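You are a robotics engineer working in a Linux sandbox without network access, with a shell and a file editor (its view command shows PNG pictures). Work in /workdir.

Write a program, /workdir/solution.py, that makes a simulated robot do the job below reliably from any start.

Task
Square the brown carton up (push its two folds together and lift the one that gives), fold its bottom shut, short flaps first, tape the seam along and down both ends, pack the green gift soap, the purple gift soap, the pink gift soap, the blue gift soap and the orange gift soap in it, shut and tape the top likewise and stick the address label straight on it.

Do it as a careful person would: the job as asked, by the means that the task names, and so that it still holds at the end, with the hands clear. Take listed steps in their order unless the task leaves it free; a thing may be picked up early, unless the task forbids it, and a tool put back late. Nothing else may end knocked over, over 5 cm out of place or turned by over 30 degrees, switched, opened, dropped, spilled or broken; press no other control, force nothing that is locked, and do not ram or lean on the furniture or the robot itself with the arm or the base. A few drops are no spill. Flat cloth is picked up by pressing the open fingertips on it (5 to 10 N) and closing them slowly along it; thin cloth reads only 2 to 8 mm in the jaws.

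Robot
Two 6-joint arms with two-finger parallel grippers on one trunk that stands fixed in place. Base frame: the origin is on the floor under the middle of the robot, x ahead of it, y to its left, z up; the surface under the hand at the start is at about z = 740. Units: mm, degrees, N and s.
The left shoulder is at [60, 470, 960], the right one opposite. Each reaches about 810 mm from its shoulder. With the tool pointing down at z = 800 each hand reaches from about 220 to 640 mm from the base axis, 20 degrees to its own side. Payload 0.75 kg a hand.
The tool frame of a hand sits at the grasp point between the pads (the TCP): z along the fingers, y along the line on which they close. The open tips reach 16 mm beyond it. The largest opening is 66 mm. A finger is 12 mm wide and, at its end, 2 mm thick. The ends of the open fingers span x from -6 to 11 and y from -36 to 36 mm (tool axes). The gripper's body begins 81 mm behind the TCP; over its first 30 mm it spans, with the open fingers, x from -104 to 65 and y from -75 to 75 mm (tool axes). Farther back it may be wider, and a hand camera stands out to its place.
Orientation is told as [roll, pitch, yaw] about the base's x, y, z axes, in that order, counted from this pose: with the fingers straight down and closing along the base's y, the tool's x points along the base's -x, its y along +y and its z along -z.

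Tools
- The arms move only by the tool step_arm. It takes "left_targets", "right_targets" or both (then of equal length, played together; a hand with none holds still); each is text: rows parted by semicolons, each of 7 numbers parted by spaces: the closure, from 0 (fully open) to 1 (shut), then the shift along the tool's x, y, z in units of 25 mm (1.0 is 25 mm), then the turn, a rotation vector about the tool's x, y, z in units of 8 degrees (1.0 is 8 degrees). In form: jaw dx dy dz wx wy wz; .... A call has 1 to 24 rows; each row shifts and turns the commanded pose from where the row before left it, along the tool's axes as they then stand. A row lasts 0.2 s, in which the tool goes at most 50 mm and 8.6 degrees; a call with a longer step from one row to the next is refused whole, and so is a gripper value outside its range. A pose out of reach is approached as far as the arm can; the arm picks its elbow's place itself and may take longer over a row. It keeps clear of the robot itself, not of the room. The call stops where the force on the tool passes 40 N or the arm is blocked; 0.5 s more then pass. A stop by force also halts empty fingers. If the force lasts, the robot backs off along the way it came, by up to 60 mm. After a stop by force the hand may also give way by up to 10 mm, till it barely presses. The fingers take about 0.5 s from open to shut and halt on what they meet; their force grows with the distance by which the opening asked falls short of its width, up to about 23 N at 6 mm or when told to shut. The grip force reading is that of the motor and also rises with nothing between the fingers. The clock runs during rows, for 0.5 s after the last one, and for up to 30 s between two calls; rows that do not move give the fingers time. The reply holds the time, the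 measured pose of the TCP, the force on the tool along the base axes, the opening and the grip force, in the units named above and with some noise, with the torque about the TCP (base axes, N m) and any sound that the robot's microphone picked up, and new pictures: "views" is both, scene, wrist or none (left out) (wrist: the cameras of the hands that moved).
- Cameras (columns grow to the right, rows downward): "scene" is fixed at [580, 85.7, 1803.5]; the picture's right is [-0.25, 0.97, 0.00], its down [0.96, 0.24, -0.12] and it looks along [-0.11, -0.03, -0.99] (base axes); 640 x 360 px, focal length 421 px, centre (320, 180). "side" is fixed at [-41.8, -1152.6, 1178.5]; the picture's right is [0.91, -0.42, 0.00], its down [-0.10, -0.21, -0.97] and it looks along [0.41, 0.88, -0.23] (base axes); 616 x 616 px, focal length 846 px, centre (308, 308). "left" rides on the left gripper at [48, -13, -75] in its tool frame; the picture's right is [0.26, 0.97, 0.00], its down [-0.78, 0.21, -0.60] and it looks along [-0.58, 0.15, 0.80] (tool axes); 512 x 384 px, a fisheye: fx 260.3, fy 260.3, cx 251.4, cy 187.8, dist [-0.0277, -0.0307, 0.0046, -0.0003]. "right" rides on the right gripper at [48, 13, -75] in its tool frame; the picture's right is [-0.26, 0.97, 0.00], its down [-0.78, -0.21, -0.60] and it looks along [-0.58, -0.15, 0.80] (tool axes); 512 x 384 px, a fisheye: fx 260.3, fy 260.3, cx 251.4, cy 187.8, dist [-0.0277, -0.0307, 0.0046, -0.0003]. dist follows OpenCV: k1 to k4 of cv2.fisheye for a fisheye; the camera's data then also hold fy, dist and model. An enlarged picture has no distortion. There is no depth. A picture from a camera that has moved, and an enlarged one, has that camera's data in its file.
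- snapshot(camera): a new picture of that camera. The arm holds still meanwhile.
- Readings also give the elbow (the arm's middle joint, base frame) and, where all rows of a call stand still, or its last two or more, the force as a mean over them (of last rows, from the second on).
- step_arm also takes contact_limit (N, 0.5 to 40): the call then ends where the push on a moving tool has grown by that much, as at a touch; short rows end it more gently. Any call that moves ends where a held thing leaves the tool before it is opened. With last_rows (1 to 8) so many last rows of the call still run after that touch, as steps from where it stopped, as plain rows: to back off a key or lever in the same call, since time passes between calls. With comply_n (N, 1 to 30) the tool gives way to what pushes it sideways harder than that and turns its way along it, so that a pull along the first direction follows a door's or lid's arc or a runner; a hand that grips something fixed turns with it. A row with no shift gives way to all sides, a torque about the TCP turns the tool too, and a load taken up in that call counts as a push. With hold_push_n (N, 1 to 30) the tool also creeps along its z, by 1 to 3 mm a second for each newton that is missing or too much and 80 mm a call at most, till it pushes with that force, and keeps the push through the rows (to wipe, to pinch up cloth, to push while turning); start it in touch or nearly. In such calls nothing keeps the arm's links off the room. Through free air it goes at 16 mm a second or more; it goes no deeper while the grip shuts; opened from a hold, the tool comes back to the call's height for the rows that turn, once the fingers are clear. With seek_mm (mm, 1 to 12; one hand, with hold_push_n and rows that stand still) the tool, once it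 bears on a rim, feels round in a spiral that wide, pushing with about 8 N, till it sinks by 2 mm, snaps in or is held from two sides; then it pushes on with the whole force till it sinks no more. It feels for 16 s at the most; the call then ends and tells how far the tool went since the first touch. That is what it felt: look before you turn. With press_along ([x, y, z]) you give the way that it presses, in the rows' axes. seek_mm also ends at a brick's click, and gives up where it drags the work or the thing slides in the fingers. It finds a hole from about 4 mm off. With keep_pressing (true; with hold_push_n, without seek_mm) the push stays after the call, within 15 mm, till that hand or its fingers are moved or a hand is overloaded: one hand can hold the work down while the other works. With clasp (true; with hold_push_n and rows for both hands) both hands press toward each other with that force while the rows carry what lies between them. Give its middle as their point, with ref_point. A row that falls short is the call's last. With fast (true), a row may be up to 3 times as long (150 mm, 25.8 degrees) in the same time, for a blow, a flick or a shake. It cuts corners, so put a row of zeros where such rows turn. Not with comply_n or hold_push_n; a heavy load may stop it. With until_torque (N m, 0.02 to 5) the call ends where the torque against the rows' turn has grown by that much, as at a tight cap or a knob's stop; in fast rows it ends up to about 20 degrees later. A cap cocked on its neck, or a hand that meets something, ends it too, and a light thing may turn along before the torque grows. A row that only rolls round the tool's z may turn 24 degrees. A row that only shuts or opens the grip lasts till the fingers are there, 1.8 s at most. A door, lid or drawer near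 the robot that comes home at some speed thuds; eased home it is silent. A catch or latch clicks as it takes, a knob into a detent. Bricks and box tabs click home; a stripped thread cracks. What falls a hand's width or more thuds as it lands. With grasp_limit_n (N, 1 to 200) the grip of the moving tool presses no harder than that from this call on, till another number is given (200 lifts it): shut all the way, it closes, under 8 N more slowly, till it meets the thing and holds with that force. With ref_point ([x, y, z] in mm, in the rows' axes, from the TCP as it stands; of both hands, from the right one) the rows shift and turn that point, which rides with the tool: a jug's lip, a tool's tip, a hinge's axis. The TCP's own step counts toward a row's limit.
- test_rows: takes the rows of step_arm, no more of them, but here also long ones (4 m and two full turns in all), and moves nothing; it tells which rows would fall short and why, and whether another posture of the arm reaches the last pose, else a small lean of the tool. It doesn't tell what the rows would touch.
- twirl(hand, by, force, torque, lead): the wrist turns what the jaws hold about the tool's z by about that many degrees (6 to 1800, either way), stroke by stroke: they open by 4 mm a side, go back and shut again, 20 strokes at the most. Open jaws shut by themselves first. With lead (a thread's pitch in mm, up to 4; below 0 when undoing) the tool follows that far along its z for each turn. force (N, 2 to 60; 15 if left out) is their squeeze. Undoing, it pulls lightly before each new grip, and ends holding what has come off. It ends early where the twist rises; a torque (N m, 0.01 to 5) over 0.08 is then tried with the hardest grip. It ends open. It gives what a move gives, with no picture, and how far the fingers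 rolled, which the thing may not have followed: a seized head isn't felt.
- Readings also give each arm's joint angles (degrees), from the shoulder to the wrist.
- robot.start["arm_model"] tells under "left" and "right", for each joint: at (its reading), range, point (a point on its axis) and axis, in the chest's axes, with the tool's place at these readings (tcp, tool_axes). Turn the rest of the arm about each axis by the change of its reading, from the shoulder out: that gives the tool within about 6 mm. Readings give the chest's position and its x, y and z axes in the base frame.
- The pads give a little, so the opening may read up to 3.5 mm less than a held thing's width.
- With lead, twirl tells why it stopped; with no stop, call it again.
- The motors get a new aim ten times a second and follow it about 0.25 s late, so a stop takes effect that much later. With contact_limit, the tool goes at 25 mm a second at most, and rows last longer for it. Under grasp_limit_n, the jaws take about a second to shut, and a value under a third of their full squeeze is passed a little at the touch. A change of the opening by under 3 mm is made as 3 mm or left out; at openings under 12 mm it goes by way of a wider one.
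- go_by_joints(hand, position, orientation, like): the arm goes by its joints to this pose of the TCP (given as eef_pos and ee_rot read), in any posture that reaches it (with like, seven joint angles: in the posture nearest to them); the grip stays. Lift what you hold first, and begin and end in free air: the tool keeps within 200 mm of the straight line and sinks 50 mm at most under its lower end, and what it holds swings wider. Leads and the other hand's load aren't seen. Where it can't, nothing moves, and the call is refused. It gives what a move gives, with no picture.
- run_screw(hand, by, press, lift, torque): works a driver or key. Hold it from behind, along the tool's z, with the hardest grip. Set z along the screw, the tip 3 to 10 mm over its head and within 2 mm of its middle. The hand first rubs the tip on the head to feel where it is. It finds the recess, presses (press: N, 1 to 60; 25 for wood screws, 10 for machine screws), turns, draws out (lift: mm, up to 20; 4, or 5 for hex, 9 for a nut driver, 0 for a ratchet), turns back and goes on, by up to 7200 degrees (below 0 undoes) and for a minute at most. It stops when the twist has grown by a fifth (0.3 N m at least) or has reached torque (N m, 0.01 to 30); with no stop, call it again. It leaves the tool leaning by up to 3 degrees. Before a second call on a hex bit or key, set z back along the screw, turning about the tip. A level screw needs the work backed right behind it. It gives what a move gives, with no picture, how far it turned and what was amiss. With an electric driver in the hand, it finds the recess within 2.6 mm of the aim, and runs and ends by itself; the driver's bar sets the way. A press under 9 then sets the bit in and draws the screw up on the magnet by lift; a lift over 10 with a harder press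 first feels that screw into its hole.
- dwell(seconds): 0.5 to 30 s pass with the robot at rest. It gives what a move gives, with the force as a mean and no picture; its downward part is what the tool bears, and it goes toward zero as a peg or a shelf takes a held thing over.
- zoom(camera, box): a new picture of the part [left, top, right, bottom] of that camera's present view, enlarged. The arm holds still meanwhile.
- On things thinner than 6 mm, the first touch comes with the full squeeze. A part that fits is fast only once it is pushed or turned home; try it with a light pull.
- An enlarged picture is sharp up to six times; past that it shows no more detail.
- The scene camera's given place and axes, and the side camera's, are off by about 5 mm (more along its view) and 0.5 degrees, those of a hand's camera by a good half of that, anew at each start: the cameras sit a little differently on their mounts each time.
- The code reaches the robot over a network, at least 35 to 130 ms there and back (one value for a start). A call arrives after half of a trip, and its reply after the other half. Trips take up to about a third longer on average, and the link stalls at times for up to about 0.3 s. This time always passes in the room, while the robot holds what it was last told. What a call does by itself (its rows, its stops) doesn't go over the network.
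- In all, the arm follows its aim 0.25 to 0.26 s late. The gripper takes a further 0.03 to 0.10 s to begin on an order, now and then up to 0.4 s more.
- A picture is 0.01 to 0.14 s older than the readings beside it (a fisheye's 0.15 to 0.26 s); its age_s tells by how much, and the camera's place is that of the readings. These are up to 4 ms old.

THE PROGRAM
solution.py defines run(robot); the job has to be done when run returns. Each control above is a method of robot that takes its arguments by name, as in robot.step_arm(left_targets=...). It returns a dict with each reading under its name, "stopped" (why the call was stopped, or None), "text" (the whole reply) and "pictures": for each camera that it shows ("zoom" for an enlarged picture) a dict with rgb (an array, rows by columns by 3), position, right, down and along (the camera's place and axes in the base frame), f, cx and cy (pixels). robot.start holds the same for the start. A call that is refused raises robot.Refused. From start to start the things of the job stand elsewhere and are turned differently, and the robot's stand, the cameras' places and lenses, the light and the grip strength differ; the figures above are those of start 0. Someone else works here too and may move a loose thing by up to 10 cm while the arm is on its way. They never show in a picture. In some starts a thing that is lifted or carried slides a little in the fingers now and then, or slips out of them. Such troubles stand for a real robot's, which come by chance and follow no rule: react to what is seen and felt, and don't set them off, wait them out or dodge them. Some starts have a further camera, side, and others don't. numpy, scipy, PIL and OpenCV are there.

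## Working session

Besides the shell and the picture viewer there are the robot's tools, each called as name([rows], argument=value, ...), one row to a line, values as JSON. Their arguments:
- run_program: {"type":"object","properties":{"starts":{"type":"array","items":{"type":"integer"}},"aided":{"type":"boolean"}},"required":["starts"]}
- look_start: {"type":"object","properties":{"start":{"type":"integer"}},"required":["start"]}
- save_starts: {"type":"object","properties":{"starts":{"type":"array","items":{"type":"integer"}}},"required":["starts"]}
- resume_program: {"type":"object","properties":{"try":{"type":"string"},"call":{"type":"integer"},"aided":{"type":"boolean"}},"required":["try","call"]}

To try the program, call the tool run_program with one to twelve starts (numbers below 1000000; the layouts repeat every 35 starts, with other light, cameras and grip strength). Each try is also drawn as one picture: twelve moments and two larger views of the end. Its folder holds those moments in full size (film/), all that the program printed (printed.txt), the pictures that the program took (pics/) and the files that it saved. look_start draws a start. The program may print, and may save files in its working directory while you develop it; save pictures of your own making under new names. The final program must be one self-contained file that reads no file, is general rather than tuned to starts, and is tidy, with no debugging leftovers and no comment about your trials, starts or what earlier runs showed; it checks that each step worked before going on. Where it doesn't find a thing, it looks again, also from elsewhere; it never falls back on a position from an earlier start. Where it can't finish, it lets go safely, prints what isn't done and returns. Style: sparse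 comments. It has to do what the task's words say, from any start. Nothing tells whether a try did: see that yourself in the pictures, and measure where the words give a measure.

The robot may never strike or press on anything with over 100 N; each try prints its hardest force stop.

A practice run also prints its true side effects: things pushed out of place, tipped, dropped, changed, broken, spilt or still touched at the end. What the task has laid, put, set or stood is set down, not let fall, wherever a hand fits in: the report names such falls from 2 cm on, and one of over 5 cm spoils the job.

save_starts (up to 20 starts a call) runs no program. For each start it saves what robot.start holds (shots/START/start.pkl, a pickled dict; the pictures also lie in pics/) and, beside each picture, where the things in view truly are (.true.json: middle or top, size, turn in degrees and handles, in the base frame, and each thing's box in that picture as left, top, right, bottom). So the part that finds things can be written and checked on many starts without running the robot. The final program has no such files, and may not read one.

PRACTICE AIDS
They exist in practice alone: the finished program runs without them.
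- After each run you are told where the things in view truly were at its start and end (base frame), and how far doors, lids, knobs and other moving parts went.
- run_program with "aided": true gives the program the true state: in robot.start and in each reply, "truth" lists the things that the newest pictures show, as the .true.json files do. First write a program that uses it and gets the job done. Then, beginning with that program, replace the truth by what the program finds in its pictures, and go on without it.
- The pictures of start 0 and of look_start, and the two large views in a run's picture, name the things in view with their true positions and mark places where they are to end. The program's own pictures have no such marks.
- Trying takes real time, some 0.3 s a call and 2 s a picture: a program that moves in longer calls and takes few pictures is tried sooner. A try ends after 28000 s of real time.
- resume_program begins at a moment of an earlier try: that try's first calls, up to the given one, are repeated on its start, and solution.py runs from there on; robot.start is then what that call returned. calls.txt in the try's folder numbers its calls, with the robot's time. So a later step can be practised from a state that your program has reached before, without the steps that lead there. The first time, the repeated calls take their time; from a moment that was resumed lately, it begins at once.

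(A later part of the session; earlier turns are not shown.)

```bash
cd /workdir; ls; wc -l src/*.py solution.py
```

```text
__pycache__
camfit.py
dry.py
hist.py
idfit.py
last.sh
lib1.py
mk.sh
mont.py
pics
rect.py
rect2.py
runs
shots
side.sh
solution.py
src
start0
t1.py
t2.py
t3.py
t4.py
t5.py
t6.py
t7.py
t8.py
t9.py
tab.py
tab2.py
v
  134 src/arm0.py
  222 src/arm1.py
   15 src/base0.py
   33 src/dev.py
   24 src/e1.py
    4 src/e2.py
    5 src/e3.py
  123 src/st.py
  397 solution.py
  957 total
```

```bash
cd /workdir; cat src/base0.py src/arm1.py
```

```text
import time
import numpy as np
from scipy.spatial.transform import Rotation as Rot
np.set_printoptions(precision=1, suppress=True, linewidth=170)
R0=np.diag([-1.,1,-1])
def A(*a): return np.array(a,float)
def unit(v): v=np.asarray(v,float); return v/np.linalg.norm(v)
def rv(axis,deg): return Rot.from_rotvec(unit(axis)*np.radians(deg)).as_matrix()
def Rz(d): return rv([0,0,1],d)
def from_rpy(r): return Rot.from_euler('xyz',r,degrees=True).as_matrix()@R0
def to_rpy(R): return Rot.from_matrix(R@R0).as_euler('xyz',degrees=True)
def rotvec(R): return np.degrees(Rot.from_matrix(R).as_rotvec())
def frame(z,y):
    z=unit(z); y=np.asarray(y,float); y=unit(y-z*(y@z)); return np.column_stack([np.cross(y,z),y,z])
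def rvec(r): return Rot.from_rotvec(np.radians(r)).as_matrix()
SIDE={'left':-1.,'right':1.}
LIM=np.array([[-175,175],[-104,70],[2,178],[-175,175],[-105,126],[-175,175]],float)
STICK=A(.13,.29,.2,.18,.24,.13)
STICK_LOAD=A(0,.055,.045,0,0,0)
SAG=A(0,.11,.1,.6,.35,0)
KP=1.8*A(43,265,227,10,37,10.4)
TIP=A(0,0,16)
NOISE=A(.2,4,2,.06,.3,.05)
Z=A(0,0,1)
O=np.zeros(3)
def tn(a): return np.tan(np.radians(a))
def sn(a): return np.sin(np.radians(a))
def cs(a): return np.cos(np.radians(a))
def Ry(d):
    c,s=np.cos(np.radians(d)),np.sin(np.radians(d)); return np.array([[c,0,s],[0,1,0],[-s,0,c]])
def Rz(d):
    c,s=np.cos(np.radians(d)),np.sin(np.radians(d)); return np.array([[c,-s,0],[s,c,0],[0,0,1]])
def shoulder(h): return A(60,-470*SIDE[h],960)
def chain(h,q):
    s=SIDE[h]; B=Rz(s*q[0]); U=B@Ry(q[1]); F=B@Ry(q[1]+q[2]); G=F@Rz(s*q[3]); W=G@Ry(q[4]); R=W@Rz(s*q[5])
    o=shoulder(h); e=o+U@A(60,0,300); w=e+F@A(0,0,300)
    return w+199.7*R[:,2],R,[(o,A(0,0,s)),(o,B[:,1]),(e,B[:,1]),(w,s*F[:,2]),(w,G[:,1]),(w,s*R[:,2])]
def fk(h,q): return chain(h,q)[:2]
def jac(h,q,tip=TIP):
    p,R,ax=chain(h,q); X=p+R@tip
    return np.array([np.r_[np.cross(a,X-o)/1000,a] for o,a in ax]).T
def weight(h,q,load=0):
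    p,R,ax=chain(h,q); o,e,w=ax[1][0],ax[2][0],ax[3][0]
    M=[(1,.8,o+.8*(e-o)),(2,1.1,(e+w)/2),(5,1.1,w+90*R[:,2]),(5,load,p+60*R[:,2])]
    return np.array([sum(m*9.81e-3*((c-o)[0]*a[1]-(c-o)[1]*a[0]) for k,m,c in M if k>=j) for j,(o,a) in enumerate(ax)])
def wrap(a): return (a+180)%360-180
def ik_all(h,p,R):
    s=SIDE[h]; w=p-199.7*R[:,2]-shoulder(h)
    d=np.linalg.norm(w); U=np.hypot(60,300)
    if d>U+299: return []
    psi=np.degrees(np.arctan2(w[1],w[0]))
    a=np.degrees(np.arccos(np.clip((U*U+d*d-300**2)/(2*U*d),-1,1)))
    e=180-np.degrees(np.arccos(np.clip((U*U+300**2-d*d)/(2*U*300),-1,1)))
    up=np.degrees(np.arctan2(np.hypot(w[0],w[1]),w[2]))-a
    q2=up-11.31; q4=e+11.31
    W=(Rz(psi)@Ry(q2+q4)).T@R
    out=[]
    for sg in (1,-1):
        b=sg*np.degrees(np.arccos(np.clip(W[2,2],-1,1)))
        al=np.degrees(np.arctan2(sg*W[1,2],sg*W[0,2])); ga=np.degrees(np.arctan2(sg*W[2,1],-sg*W[2,0]))
        out.append(A(s*psi,q2,q4,s*al,b,s*ga))
    return out
def margin(q): return float(np.min(np.minimum(q-LIM[:,0],LIM[:,1]-q)))
def ik(h,p,R,near=None):
    c=[q for q in ik_all(h,np.asarray(p,float),R) if margin(q)>0]
    if not c: return None
    if near is None: return c[0]
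    return min(c,key=lambda q:np.abs(q-near).max())
def aim(az,el,roll=0):
    return Rz(az)@Ry(90+el)@Rz(roll)
class Hand:
    def __init__(s,name):
        s.name=name; s.jaw=0.; s.bias=np.zeros(6); s.load=0.; s.lean=np.zeros(6); s.tip=TIP; s.push=np.zeros(3)
    @property
    def X(s): return s.p+s.R@s.tip
    @property
    def gX(s): return s.gp+s.gR@s.tip
    def rest(s):
        s.gp,s.gR,s.gq=s.p.copy(),s.R.copy(),s.q.copy(); s.cp,s.cR=s.gp,s.gR; s.lean=np.zeros(6); s.push=np.zeros(3)
class Bot:
    def __init__(s,robot):
        s.robot=robot; s.H={h:Hand(h) for h in SIDE}; s.truth={}; s.n=0; s.hist=[]
        s.take(robot.start)
        for H in s.H.values(): H.rest()
        s.L,s.R=s.H['left'],s.H['right']
    def take(s,r):
        s.r=r
        if 'left_eef_pos' in r:
            s.t=r['time_s']
            for h,H in s.H.items():
                H.p=np.array(r[h+'_eef_pos'],float); H.R=from_rpy(r[h+'_ee_rot']); H.F=np.array(r.get(h+'_mean force',r[h+'_force']),float)
                H.T=np.array(r[h+'_wrist_torque']); H.gap=r[h+'_finger_gap']; H.ff=r[h+'_finger_force']
                H.q=np.delete(np.array(r[h+'_joint angles'],float),2)
                q=ik(h,H.p,H.R,H.q)
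                if q is not None and abs(H.q[4])>8 and np.abs(q-H.q).max()<5: H.q=q
        for t in r.get('truth',None) or []: s.truth[t['name'].replace('brown carton ','')]=dict(t,t=s.t)
        return r
    def call(s,f,**k):
        s.n+=1
        return s.take(getattr(s.robot,f)(**k))
    def rows(s,H,path):
        "path: (X,R,jaw,F) a row; gives the commands that make the soft joints follow it"
        out=[]; q0=H.gq; lean=H.lean; cp,cR=H.cp,H.cR
        for X,R,jaw,F in path:
            p=X-R@H.tip; q=ik(H.name,p,R,q0)
            assert q is not None,('unreachable',H.name,X,to_rpy(R))
            assert np.abs(q-q0).max()<60,('branch',H.name,q0,q)
            lean=np.clip(lean+(q-q0)/0.04,-1,1); q0=q
            g=weight(H.name,q,H.load)
            p2,R2=fk(H.name,q+H.bias-SAG*g+(STICK+STICK_LOAD*np.abs(g))*lean+np.degrees(jac(H.name,q,H.tip)[:3].T@F/KP))
            k=int(max(np.linalg.norm(p2-cp)/49,np.linalg.norm(rotvec(cR.T@R2))/8.5))+1
            r=rotvec(cR.T@R2)
            for i in range(1,k+1): out.append(dict(cp=cp+(p2-cp)*i/k,cR=cR@rvec(r*i/k),gp=p,gR=R,gq=q,lean=lean,jaw=jaw,push=F))
            cp,cR=p2,R2
        return out
    def play(s,paths,**kw):
        paths={h:s.rows(s.H[h],v) for h,v in paths.items()}
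        n=max(len(v) for v in paths.values())
        paths={h:v+[v[-1]]*(n-len(v)) for h,v in paths.items()}
        for i in range(0,n,24):
            args={}
            for h,v in paths.items():
                H=s.H[h]; p,R=H.cp,H.cR; rows=[]
                for w in v[i:i+24]:
                    rows.append('%.4f %.5f %.5f %.5f %.5f %.5f %.5f'%(w['jaw'],*R.T@(w['cp']-p)/25,*rotvec(R.T@w['cR'])/8)); p,R=w['cp'],w['cR']
                args[h+'_targets']=';'.join(rows)
            r=s.call('step_arm',views='none',**args,**kw)
            for h,v in paths.items():
                H=s.H[h]; H.__dict__.update(v[min(i+24,n)-1])
                if r['stopped']: H.rest()
                s.hist.append(dict(h=h,n=s.n,qc=ik(h,H.cp,H.cR,H.q),q=H.q,gq=H.gq,F=H.F,T=H.T,lean=H.lean))
            if r['stopped']:
                for H in s.H.values(): H.rest()
                print('STOP',s.n,r['stopped']); return r
            for ln in r['text'].split('\n'):
                if any(w in ln for w in('short','sound','heard','click','thud')): print('NOTE',s.n,ln)
        return r
    def line(s,h,way,v=100,w=40,n=None):
        "way: list of dict(X=,R=,jaw=,F=) or tuples (X,R,jaw,F); None keeps"
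        H=s.H[h]; X,R,j,F=H.gX,H.gR,H.jaw,H.push; out=[]
        for wp in way:
            wp=tuple(wp)+(None,)*(4-len(wp))
            X2=X if wp[0] is None else np.array(wp[0],float); R2=R if wp[1] is None else wp[1]; j=j if wp[2] is None else wp[2]
            F2=F if wp[3] is None else np.array(wp[3],float)
            r=rotvec(R.T@R2); k=n or max(1,int(np.ceil(max(np.linalg.norm(X2-X)/(v*.2),np.linalg.norm(r)/(min(w,38)*.2),np.linalg.norm(F2-F)/3))))
            for i in range(1,k+1): out.append((X+(X2-X)*i/k,R@rvec(r*i/k),j,F+(F2-F)*i/k))
            X,R,F=X2,R2,F2
        return out
    def move(s,h,*way,v=100,w=38,**kw): return s.play({h:s.line(h,way,v,w)},**kw)
    def both(s,wl,wr,v=100,w=38,**kw): return s.play({'left':s.line('left',wl,v,w),'right':s.line('right',wr,v,w)},**kw)
    def grip(s,h,j,rows=3,**kw): H=s.H[h]; return s.play({h:[(H.gX,H.gR,j,H.push)]*rows},**kw)
    def jump(s,h,X,R,q=None):
        H=s.H[h]; p=np.array(X,float)-R@H.tip; q=ik(h,p,R) if q is None else q
        assert q is not None,('unreachable',h,p)
        r=s.call('go_by_joints',hand=h,position=[float(x) for x in p],orientation=[float(x) for x in to_rpy(R)],like=[float(x) for x in np.insert(q,2,0)])
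        H.rest()
        if r['stopped']: print('STOP',r['stopped'])
        else: H.cp,H.cR,H.gp,H.gR=p,R,p,R; H.gq=ik(h,p,R,H.q)
    def trim(s,*hs,n=2,tol=1.0):
        for i in range(n):
            todo=[s.H[h] for h in hs if np.linalg.norm(s.H[h].gX-s.H[h].X)>tol]
            if not todo: break
            for H in todo:
                e=H.gq-H.q; big=np.abs(e)>0.05
                H.bias=np.clip(H.bias+.7*e*(np.abs(H.lean)>.99)*big,-.35,.35)
                H.lean=np.where(big,np.sign(e),H.lean)
            s.play({H.name:[(H.gX,H.gR,H.jaw,H.push)]*2 for H in todo})
    def resist(s,H):
        "the force that would take up the joints' lag"
        W=jac(H.name,H.q,H.tip)[:3].T/NOISE[:,None]
        return np.linalg.solve(W.T@W+np.eye(3)/25,W.T@(np.radians(H.gq-H.q)*KP/NOISE))
    def follow(s,paths,fmax=12,tol=4,tries=3,v=60,gain=.7):
        for i in range(len(next(iter(paths.values())))):
            for k in range(tries):
                rows={}
                for h,way in paths.items():
                    H=s.H[h]; J=jac(h,H.q,H.tip)[:3]; c,V=np.linalg.eigh(1000*(J/KP)@J.T)
                    F=V@np.clip(V.T@H.push+gain*np.minimum(1/c,1.2)*(V.T@(H.gX-H.X)),-fmax,fmax)
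                    rows[h]=s.line(h,[(way[i][0],way[i][1],None,F)],v)
                r=s.play(rows)
                if r['stopped']: return False
                if all(np.linalg.norm(s.H[h].gX-s.H[h].X)<tol for h in paths): break
        return True
    def go(s,h,*way,tol=1.0,**kw):
        r=s.move(h,*way,**kw)
        if not r['stopped']: s.trim(h,tol=tol)
        return r
    def show(s,tag,h=None):
        for H in ([s.H[h]] if h else s.H.values()):
            print(f'#{s.n} {tag} {H.name[0]} X',H.X,'err',H.X-H.gX,'push',H.push,'F',H.F,'gap',H.gap)
    def snap(s,cam): return s.call('snapshot',camera=cam)['pictures'][cam]
    def zoom(s,cam,X,size):
        p=s.cams[cam]; Hh,W=p['rgb'].shape[:2]
        d=np.array(X)-p['position']; z=d@p['along']; c=A(p['cx']+p['f']*(d@p['right'])/z,p['cy']+p['f']*(d@p['down'])/z)
        hh=min(size*p['f']/z/2,Hh/2); w=hh*W/Hh
        c=np.clip(c,[w,hh],[W-w,Hh-hh])
        return s.call('zoom',camera=cam,box=[int(c[0]-w),int(c[1]-hh),int(c[0]+w),int(c[1]+hh)])['pictures']['zoom']
    def carton(s):
        T=s.truth; o=[]
        for k in ['right wall','left wall','back wall','left bottom flap','right bottom flap','front bottom flap','back bottom flap','left top flap','right top flap','front top flap','back top flap']:
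            if k in T and T[k]['t']>=s.t-1.5: o.append(''.join(w[0] for w in k.split()[:2])+'=%.0f'%T[k]['now'])
        c=T.get('brown carton')
        if c and c['t']>=s.t-1.5: o.append('C%s y%.0f t%.0f'%(c['centre'],c['yaw'],c['tilt']))
        print(f'#{s.n} carton',' '.join(o))
    def arc(s,h,*qs,v=150,w=38):
        H=s.H[h]; q0=H.gq; out=[]
        for q in qs:
            P=[fk(h,q0+(q-q0)*t) for t in np.linspace(0,1,21)]
            k=int(20*max(max(np.linalg.norm(a[0]-c[0])/(v*.2),np.linalg.norm(rotvec(a[1].T@c[1]))/(w*.2)) for a,c in zip(P,P[1:])))+1
            for i in range(1,k+1):
                p,R=fk(h,q0+(q-q0)*i/k); out.append((p+R@H.tip,R,H.jaw,np.zeros(3)))
            q0=q
        return out
    def swing(s,h,X,R,near=None,**kw):
        H=s.H[h]; q=ik(h,np.array(X,float)-R@H.tip,R,H.gq if near is None else near); assert q is not None,('unreachable',h,X)
        return s.play({h:s.arc(h,q,**kw)})
def track(h,poses,tip,q):
    out=[]
    for X,R in poses:
        c=ik_all(h,X-R@tip,R)
        if not c: return None
        q2=min(c,key=lambda k:np.abs(wrap(k-q)).max()); q=q+wrap(q2-q); out.append(q)
    return np.array(out)
def branches(h,poses,tip):
    X,R=poses[0]; out=[]
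    for q in ik_all(h,X-R@tip,R):
        T=track(h,poses,tip,q)
        if T is not None: out.append((min(min(margin(k) for k in T),2*np.abs(T[:,4]).min()),T))
    return sorted(out,key=lambda t:-t[0])
def prepare(b,h,options,park):
    "options: lists of poses; goes to park in the posture that serves the best of them"
    H=b.H[h]; best=None
    for i,poses in enumerate(options):
        for m,T in branches(h,[(park,poses[0][1])]+poses,H.tip)[:1]:
            if best is None or m>best[0]: best=(m,T,i)
    m,T,i=best; print(h,'margin %.0f'%m,i,T[1],T[-1])
    b.jump(h,park,options[i][0][1],T[0]); return i
```

```bash
cd /workdir; cat src/dev.py src/st.py src/e2.py; cat mk.sh last.sh side.sh dry.py
```

```text
import pickle,os,glob
KEEP='load cp cR gp gR gq lean bias jaw push tip'.split()
def begin(robot,frm=None):
    "frm: (run dir, call) when resumed"
    b=Bot(robot)
    if frm:
        S=pickle.load(open(f'/workdir/runs/{frm[0]}/state.pkl','rb'))
        b.n=frm[1]; b.log={k:v for k,v in S['log'].items() if k<=b.n}; b.cams=S['cams']; b.v={}
        if b.n in b.log and 'v' in b.log[b.n]:
            for h,H in b.H.items(): H.__dict__.update(b.log[b.n][h])
            b.v=pickle.loads(b.log[b.n]['v']); b.truth=dict(b.log[b.n]['truth'],**b.truth)
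        else: print('no mark')
    else:
        b.log={}; b.cams=robot.start['pictures']; b.v={}
    return b
def mark(b,tag=''):
    b.log[b.n]={h:{k:getattr(H,k) for k in KEEP} for h,H in b.H.items()}; b.log[b.n]['v']=pickle.dumps(b.v); b.log[b.n]['truth']=dict(b.truth)
    pickle.dump({'log':b.log,'cams':b.cams,'hist':b.hist},open('state.pkl','wb')); print('MARK',b.n,tag,'t',b.t)
def gunR(azd,th):
    d=Rz(azd)@A(1,0,0)
    gx=-Z*cs(th)-d*sn(th); gy=-d*cs(th)+Z*sn(th)
    return np.column_stack([gx,gy,np.cross(gx,gy)])
def true_gun(b):
    from scipy.optimize import least_squares
    g=b.truth['red tape gun']; hp=A(*g['handles'][0]); d=A(*g['centre'])-hp; G0=b.R.R@b.v['G']
    def f(r):
        G=rvec(r)@G0; return np.r_[G@A(93.5,17.5,0)-d,2*(np.degrees(np.arccos(G[2,2]))-g['tilt']),.01*r]
    G=rvec(least_squares(f,O+.01).x)@G0
    return hp+G@A(232.5,-33,0),G,rotvec(G0.T@G)
def gunlook(b,C,dl,tag,size=330,at=None):
    H=b.R; b.zoom('side',H.X+Z*40 if at is None else at,size); X,G,r=true_gun(b); M=Rz(dl).T
    f=lambda v:(M@v)[[1,0,2]]
    print(b.n,tag,'unz read',f(H.X-C),'true',f(X-C),'tilt %.0f cock %.0f'%(np.degrees(np.arctan2(-f(G[:,0])[0],-G[2,0])),np.degrees(np.arcsin(f(G[:,0])[1]))),'push',f(H.push),'res',f(b.resist(H)),'F',f(H.F),'gap',H.gap)
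class Box:
    def __init__(s,x,y,dl,top):
        s.C=A(x,y,0); s.dl=dl; s.top=top; s.n=Rz(dl)@A(1,0,0); s.u=Rz(dl)@A(0,1,0)
    def at(s,a,b,z): return s.C+s.u*a+s.n*b+Z*(s.top+z)
def reach(b,h,poses,**kw):
    "goes by the joints to the first pose, in the posture that serves all of them best"
    H=b.H[h]; m,T=max(branches(h,poses,H.tip),key=lambda t:min(t[0],25)-np.abs(t[1][0]-H.gq).max()/50+4*(t[1][0][4]>0))
    if m<8: print('margin',h,m,T[0])
    return b.play({h:b.arc(h,T[0],**kw)})
def arrive(b,h,poses,lift=24,**kw):
    "like reach, but comes down on the first pose from above, by the shoulder"
    H=b.H[h]; m,T=max(branches(h,poses,H.tip),key=lambda t:min(t[0],25)-np.abs(t[1][0]-H.gq).max()/50)
    if m<8: print('margin',h,m,T[0])
    return b.play({h:b.arc(h,T[0]-A(0,lift,0,0,0,0),T[0],**kw)})
def leave(b,*hs,lift=24): return b.play({h:b.arc(h,b.H[h].gq-A(0,lift,0,0,0,0)) for h in hs})
def see_box(b,top):
    b.zoom('scene',A(400,-30,top),420); t=b.truth['brown carton']; i=b.truth['inside']
    if i['t']<b.t-1.5: b.zoom('side',A(400,-30,850),500); t=b.truth['brown carton']; i=b.truth['inside']
    dl=(t['yaw']-90+(1 if top>870 else -1)*(b.truth['right wall']['now']/2-45))%180
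    w=A(*t['centre']); n=Rz(dl)@A(1,0,0); C=w-n*76.5*np.sign(n@(w-A(*i['top']))); b.carton(); print('box',C,dl)
    return Box(C[0],C[1],dl,top)
def short_flaps(b,B):
    def pose(h,a,off=3):
        s=-SIDE[h]; inw=-s*B.u; l=np.interp(a,[40,100,150],[52,44,40])
        ln,lo=(15,np.interp(a,[0,80,150],[3,8,0])) if h=='right' else (10,np.interp(a,[0,90,150],[25,20,2]))
        return B.at(s*111,20,-6)+l*(inw*sn(a)+Z*cs(a))+off*(-inw*cs(a)+Z*sn(a)),frame(-Z+tn(ln)*B.n+tn(lo)*inw,B.u)
    for h in SIDE:
        H=b.H[h]; H.tip=TIP; H.jaw=1; X,R=pose(h,0,30)
        reach(b,h,[(X-B.n*70*(h=='right')+Z*45-B.u*20*SIDE[h],R)]+[pose(h,a) for a in (0,60,150)]); b.go(h,(X,))
    b.follow({h:[pose(h,a) for a in np.linspace(0,150,11)] for h in SIDE},tol=5)
    b.call('dwell',seconds=6)
    b.both(*[[pose(h,a)+(None,O) for a in (140,120,100,80,60)] for h in SIDE])
    b.both([(b.L.gX+Z*80+B.u*40,)],[(b.R.gX+Z*75-B.u*15-B.n*20,aim(B.dl,62))])
def long_flaps(b,B):
    def pose(h,a,off=3):
        s=-SIDE[h]; inw=-s*B.n; l=np.interp(a,[30,85],[58,48])
        return B.at(20,s*77,-2)+l*(inw*sn(a)+Z*cs(a))+off*(-inw*cs(a)+Z*sn(a)),aim(B.dl+(30 if h=='right' else 225),38)
    for h in SIDE:
        X,R=pose(h,0,25); reach(b,h,[(X+Z*70-SIDE[h]*(B.n+B.u)*20,R),(X,R),pose(h,85)]); b.go(h,(X,))
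    b.follow({h:[pose(h,a) for a in np.linspace(-5,85,9)[1:]] for h in SIDE},tol=5)
    b.call('dwell',seconds=5)
    b.both(*[[pose(h,a)+(None,O) for a in (80,60,40)] for h in SIDE])
    b.both([(b.L.gX+Z*50+B.u*30,)],[(b.R.gX+Z*40-B.n*60-B.u*60,)])
def hold(b,B):
    R=aim(B.dl-90,48); reach(b,'left',[(B.at(92,0,90),R),(B.at(92,0,0),R)])
    b.go('left',(B.at(92,0,70),R,0)); b.follow({'left':[(B.at(92,0,z),R) for z in (45,30,15,5)]},tries=2)
    b.move('left',(B.at(92,0,0),None,None,A(0,0,-16))); b.show('hold','left')
GUN=np.column_stack([A(sn(35),0,cs(35)),A(0,-1,0),A(cs(35),0,-sn(35))]); ROLLER=A(118,28,162)
def take_gun(b,hp,yaw):
    H=b.R; H.tip=O; G=Rz(yaw); R=aim(yaw,68,180); P=hp+G@A(40,0,3); H.jaw=.3
    reach(b,'right',[(P+Z*200,aim(yaw,80))]); reach(b,'right',[(P+Z*130,R),(P,R)])
    b.go('right',(P+Z*50,)); b.go('right',(P,),v=40)
    b.grip('right',1,rows=8,grasp_limit_n=9); H.load=.4
    b.move('right',(P+G@A(10,0,70),),(P+G@A(20,0,220),),v=50); b.grip('right',1,rows=5,grasp_limit_n=200)
    H.tip=ROLLER; b.v['G']=GUN
def gun_pose(B,a,z,th,ck=0,c=0): return B.at(a,c,z),gunR(B.dl+90,th)@Ry(ck)@GUN.T
def put_gun(b,hp,yaw):
    H=b.R; H.tip=O; G=Rz(yaw); R=aim(yaw,72,180); P=hp+G@A(40,0,3)
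    m,T=branches('right',[(P+Z*220,R),(P,R)],O)[0]
    b.play({'right':b.arc('right',A(10,0,90,0,60,-60),T[0])})
    def at(a): return P+G@A(192*(1-cs(a)),0,192*sn(a))
    b.go('right',(at(37)+Z*25,)); b.move('right',(at(37),),(at(33),),v=30)
    b.grip('right',1,rows=3,grasp_limit_n=9); H.load=.2
    b.move('right',*[(at(a),) for a in (26,18,9,0)],v=30)
    H.load=0; b.grip('right',.3,rows=4,grasp_limit_n=200); b.move('right',(P-R[:,2]*60+Z*30,),(P+Z*200,aim(yaw,80,180)))
def clasp_pose(c,dl,roll,back=0,el=13):
    "the right hand's open tips steer the carton by a long wall; the left hand's tip is the counter-point"
    n=Rz(dl)@A(1,0,0); az=np.degrees(np.arctan2(*(c-shoulder('left'))[1::-1]))
    return (c+n*(77+back),aim(dl+180+np.clip(wrap(az-dl-180),-25,25),el)),(c-n*(79+back),rv(n,roll)@aim(dl,el))
def carry(b,c0,dl0,c1,dl1,r0=0,r1=0):
    def pose(t,up=0,back=0):
        c=c0+(c1-c0)*t
        if r0!=r1: c[2]=740+(c0[2]-740)*cs(90*t)+(c1[2]-740)*sn(90*t)+up
        return clasp_pose(c,dl0+(dl1-dl0)*t,r0+(r1-r0)*t,back),Rz(dl0+(dl1-dl0)*t)@A(7,0,0)
    way=[pose(0)]+[pose(t,22) for t in np.linspace(0,1,10)]+[pose(1,-2)]
    b.both(*[[p] for p in pose(0,0,12)[0]]); b.trim(*SIDE)
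    b.both(*[[way[0][0][i]+(None,way[0][1]*(2*i-1))] for i in (0,1)],v=25)
    b.play({h:b.line(h,[p[i]+(None,F*(2*i-1)) for p,F in way[1:]],n=2) for i,h in enumerate(SIDE)}); b.grip('right',0,rows=1); b.show('carried')
    b.both(*[[pose(1,-2,3)[0][i]+(None,O),pose(1,0,30)[0][i]] for i in (0,1)],v=50)
def take_up(b,c,dl,c1,dl1):
    for i,h in enumerate(SIDE):
        H=b.H[h]; H.tip=TIP; H.jaw=1-i; arrive(b,h,[clasp_pose(c,dl,0,50)[i],clasp_pose(c,dl,0)[i]]+[clasp_pose(c1,dl1,r)[i] for r in (0,-90,0,90)],lift=30)
def flip(b,B,P):
    c=B.at(0,0,-48); m=A(P[0]-24,P[1],853); take_up(b,c,B.dl,m,90)
    carry(b,c,B.dl,m,90,0,-90); b.zoom('side',m,600); b.carton(); mark(b)
    m=m+A(24,0,0)
    b.both(*[[clasp_pose(m,90,r,30)[i] for r in (0,90)] for i in (0,1)])
    carry(b,m,90,A(*P,812),90,90,0); b.zoom('side',m,600)
    b.both(*[[p] for p in clasp_pose(A(*P,830),90,0,60)]); leave(b,*SIDE,lift=40)
SLOTS=[(-52,20,0),(52,20,0),(0,0,0),(-50,18,30),(50,18,30)]
def stretch(h,p,R): return np.linalg.norm(p-199.7*R[:,2]-shoulder(h))
def pack(b,B,c,yaw,slot):
    H=b.L; H.tip=O; a,lean,z=slot; P=A(c[0],c[1],777); out=unit((P-shoulder('left'))*[1,1,0])
    def cost(o): R=aim(o[0],o[1])@rv([1,0,0],o[2]); return 10*max(stretch('left',P,R)-562,0)+75-o[1]+2*abs(o[2])-5*R[:,2]@out+3*R[1,2]*5
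    az,el,sd=min([(k,e,s) for k in (yaw,yaw+180) for e in (75,68,62,56) for s in (0,8,-8,15,-15,22,-22)],key=cost); R=aim(az,el)@rv([1,0,0],sd); print(az,el,sd)
    Q=B.at(a,-22,0); Q[2]=748+z+29*cs(lean)+25*sn(lean)+5+39*sn(75-el); RQ=lambda e:rv(B.n,lean*np.sign(a))@aim(B.dl+180,e)
    far=max(stretch('left',P,R)-500,0); over=(P+Z*100-out*far*.4,R); high=(P+Z*175-out*far*.8,R)
    way=[high,(Q+Z*(955-Q[2]),RQ(60)),(Q+Z*(892-Q[2]),RQ(73)),(Q+Z*30,RQ(75))]
    H.jaw=0; reach(b,'left',[over,(P,R)]+way,v=220)
    b.go('left',(P+Z*35,)); b.go('left',(P,),v=50); b.grip('left',1,rows=6,grasp_limit_n=12); H.load=.11; b.show('grip','left')
    b.move('left',(P+Z*45,),*way[:2],v=150); b.trim('left'); b.move('left',*way[2:]); b.move('left',(Q,),v=50); b.show('in','left'); b.zoom('scene',B.at(0,0,40),300)
    b.grip('left',.11,rows=3); H.load=0; b.move('left',(Q-H.gR[:,2]*20,),*way[2:0:-1]); b.carton()
def slide(b,B,y,dl):
    c=B.at(0,0,-35); c1=c+B.n*(y-c[1])/B.n[1]; way=[(c+(c1-c)*t,B.dl) for t in (0,.5,1)]+[(c1,a) for a in np.linspace(B.dl,dl,5)[1:]]
    P=lambda c,a,k=0:clasp_pose(c,a,0,k,33)
    for i,h in enumerate(SIDE):
        H=b.H[h]; H.tip=TIP; H.jaw=1-i; arrive(b,h,[P(c,B.dl,60)[i]]+[P(*w)[i] for w in way],lift=35)
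    b.both(*[[p] for p in P(c,B.dl,10)])
    b.play({h:b.line(h,[P(*w)[i]+(None,Rz(w[1])@A(7*(2*i-1),0,0)) for w in way],n=4) for i,h in enumerate(SIDE)}); b.show('slid')
    b.both(*[[P(c1,dl,3)[i]+(None,O),P(c1+Z*20,dl,60)[i]] for i in (0,1)],v=60); leave(b,*SIDE,lift=35)
def top_flaps(b,B):
    def pose(h,a,c=0):
        s=-SIDE[h]; inw=-s*B.u; l=np.interp(a,[40,98],[45,56 if h=='right' else 40]); off=np.interp(a,[-20,0,90],[25,8,2])
        X=B.at(s*111.5,0,-6)+l*(inw*sn(max(a,0))+Z*cs(max(a,0)))+off*(-inw*cs(a)+Z*sn(a))
        z=unit(B.n*cs(65)-Z*sn(65)+B.u*.2)
        return (X+B.n*(46-c),frame(z,np.cross(z,B.u))) if h=='right' else (X-B.n*22,aim(B.dl-90,45))
    b.R.tip=A(0,-33,16); b.R.jaw=0; b.L.tip=TIP; b.L.jaw=1
    for h in SIDE:
        X,R=pose(h,-20); reach(b,h,[(X+Z*70,R)]+[pose(h,a) for a in (0,50,98)]+[pose(h,98,70)]); b.go(h,(X,))
    b.zoom('side',B.at(0,0,20),400)
    b.follow({h:[pose(h,a) for a in np.linspace(0,98,7)] for h in SIDE},tol=5); b.zoom('side',B.at(0,0,20),400); b.zoom('scene',B.at(0,0,20),300); b.carton(); b.show('short'); mark(b)
    b.follow({'right':[pose('right',96,c) for c in (25,45,65)]},tol=5); b.call('dwell',seconds=3); b.zoom('side',B.at(0,0,20),400); b.zoom('scene',B.at(0,0,20),300); b.carton(); b.show('tipped'); mark(b)
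    b.both([(b.L.gX+Z*25,None,None,O),(b.L.gX+Z*90+B.u*50,)],[(b.R.gX+Z*15+B.n*8,None,None,O),(b.R.gX+Z*100,)]); b.zoom('side',B.at(0,0,20),400); b.zoom('scene',B.at(0,0,20),300); b.carton()
def run(robot):
    b=begin(robot,('080_start20',443)); B=Box(418,16,86,835)
    slide(b,B,-70,52); B=see_box(b,835); b.v['B']=(*B.C[:2],B.dl,B.top); mark(b)
    top_flaps(b,B); mark(b)
#!/bin/bash
cd /workdir; cat src/base0.py src/arm1.py src/dev.py src/st.py "$@" > solution.py; python3 -m py_compile solution.py
#!/bin/bash
# last.sh cols scale [n] [rundir]: montage of the last n pictures of the newest run
cd /workdir; d=${4:-$(ls -d runs/* | tail -1)}
f=$(ls $d/pics/*.png | grep -v '/000_' | tail -${3:-4})
python3 mont.py v/a.png $1 $2 $f; echo $d $(echo $f | wc -w)
#!/bin/bash
# side.sh cols scale n : montage of the last n square (side cam) zooms
cd /workdir; d=${4:-$(ls -d runs/* | tail -1)}
f=$(python3 -c "
import glob,sys
from PIL import Image
f=[x for x in sorted(glob.glob('$d/pics/*.png'),key=lambda s:int(s.split('/')[-1].split('_')[0])) if '/000_' not in x and len(set(Image.open(x).size))==1]
print(' '.join(f[-$3:]))")
python3 mont.py v/a.png $1 $2 $f
"kinematic dry run of solution.py: catches unreachable poses and big joint steps"
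import runpy,os,pickle,sys,numpy as np
os.makedirs('/tmp/dry',exist_ok=True); os.chdir('/tmp/dry')
M=runpy.run_path('/workdir/solution.py'); G=M['run'].__globals__; Bot=G['Bot']
class Fake:
    start=pickle.load(open('/workdir/shots/20/start.pkl','rb'))
def sync(H): H.p,H.R,H.q=H.gp,H.gR,H.gq
def play(s,paths,**kw):
    s.n+=1
    for h,v in paths.items():
        H=s.H[h]; rows=s.rows(H,v); Q=np.array([H.gq]+[w['gq'] for w in rows])
        m=min(G['margin'](q) for q in Q); sg=np.abs(Q[:,4]).min(); st=np.abs(np.diff(Q,axis=0)).max()
        if m<5 or sg<12 or st>20: print(f'  !line {sys._getframe(1).f_lineno}/{sys._getframe(2).f_lineno} {h} margin {m:.0f} q6 {sg:.0f} step {st:.0f}',Q[-1],rows[-1]['gp'])
        H.__dict__.update(rows[-1]); sync(H)
    return dict(stopped=None,text='')
def call(s,f,**k):
    s.n+=1; return dict(stopped=None,pictures={'zoom':None,k.get('camera'):None},text='')
def jump(s,h,X,R,q=None):
    H=s.H[h]; p=np.array(X,float)-R@H.tip; q=G['ik'](h,p,R) if q is None else q
    assert q is not None; H.cp,H.cR,H.gp,H.gR,H.gq=p,R,p,R,q; sync(H)
Bot.play=play; Bot.call=call; Bot.jump=jump; Bot.show=lambda *a,**k:None; Bot.carton=lambda *a:None
b0=G['begin']
def begin(robot,frm=None):
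    b=b0(robot,frm)
    for H in b.H.values(): sync(H)
    return b
G['begin']=begin; G['mark']=lambda *a:None; G['see_box']=lambda b,top:G['Box'](*eval(os.environ.get('BOX','392,-85,57')),top); G['true_gun']=lambda b:(b.R.X,b.R.R@b.v['G'],np.zeros(3)); G['gunlook']=lambda *a,**k:None
M['run'](Fake()); print('dry ok')
```

```bash
cd /workdir; rm -f v/a.png; python3 dry.py
```

```text
  !line 284/377 left margin 39 q6 3 step 6 [ 26.1  30.8 123.1 -61.3 -40.6  27.4] [422.7 165.2 808.7]
  !line 279/389 left margin 42 q6 1 step 5 [ 79.3  19.4  97.3 -51.2  41.   79.6] [257.3 -23.8 946.8]
  !line 279/389 right margin 27 q6 2 step 7 [30.3 43.  46.5 22.1 74.1 57.8] [ 545.6 -102.1  963.6]
dry ok
```

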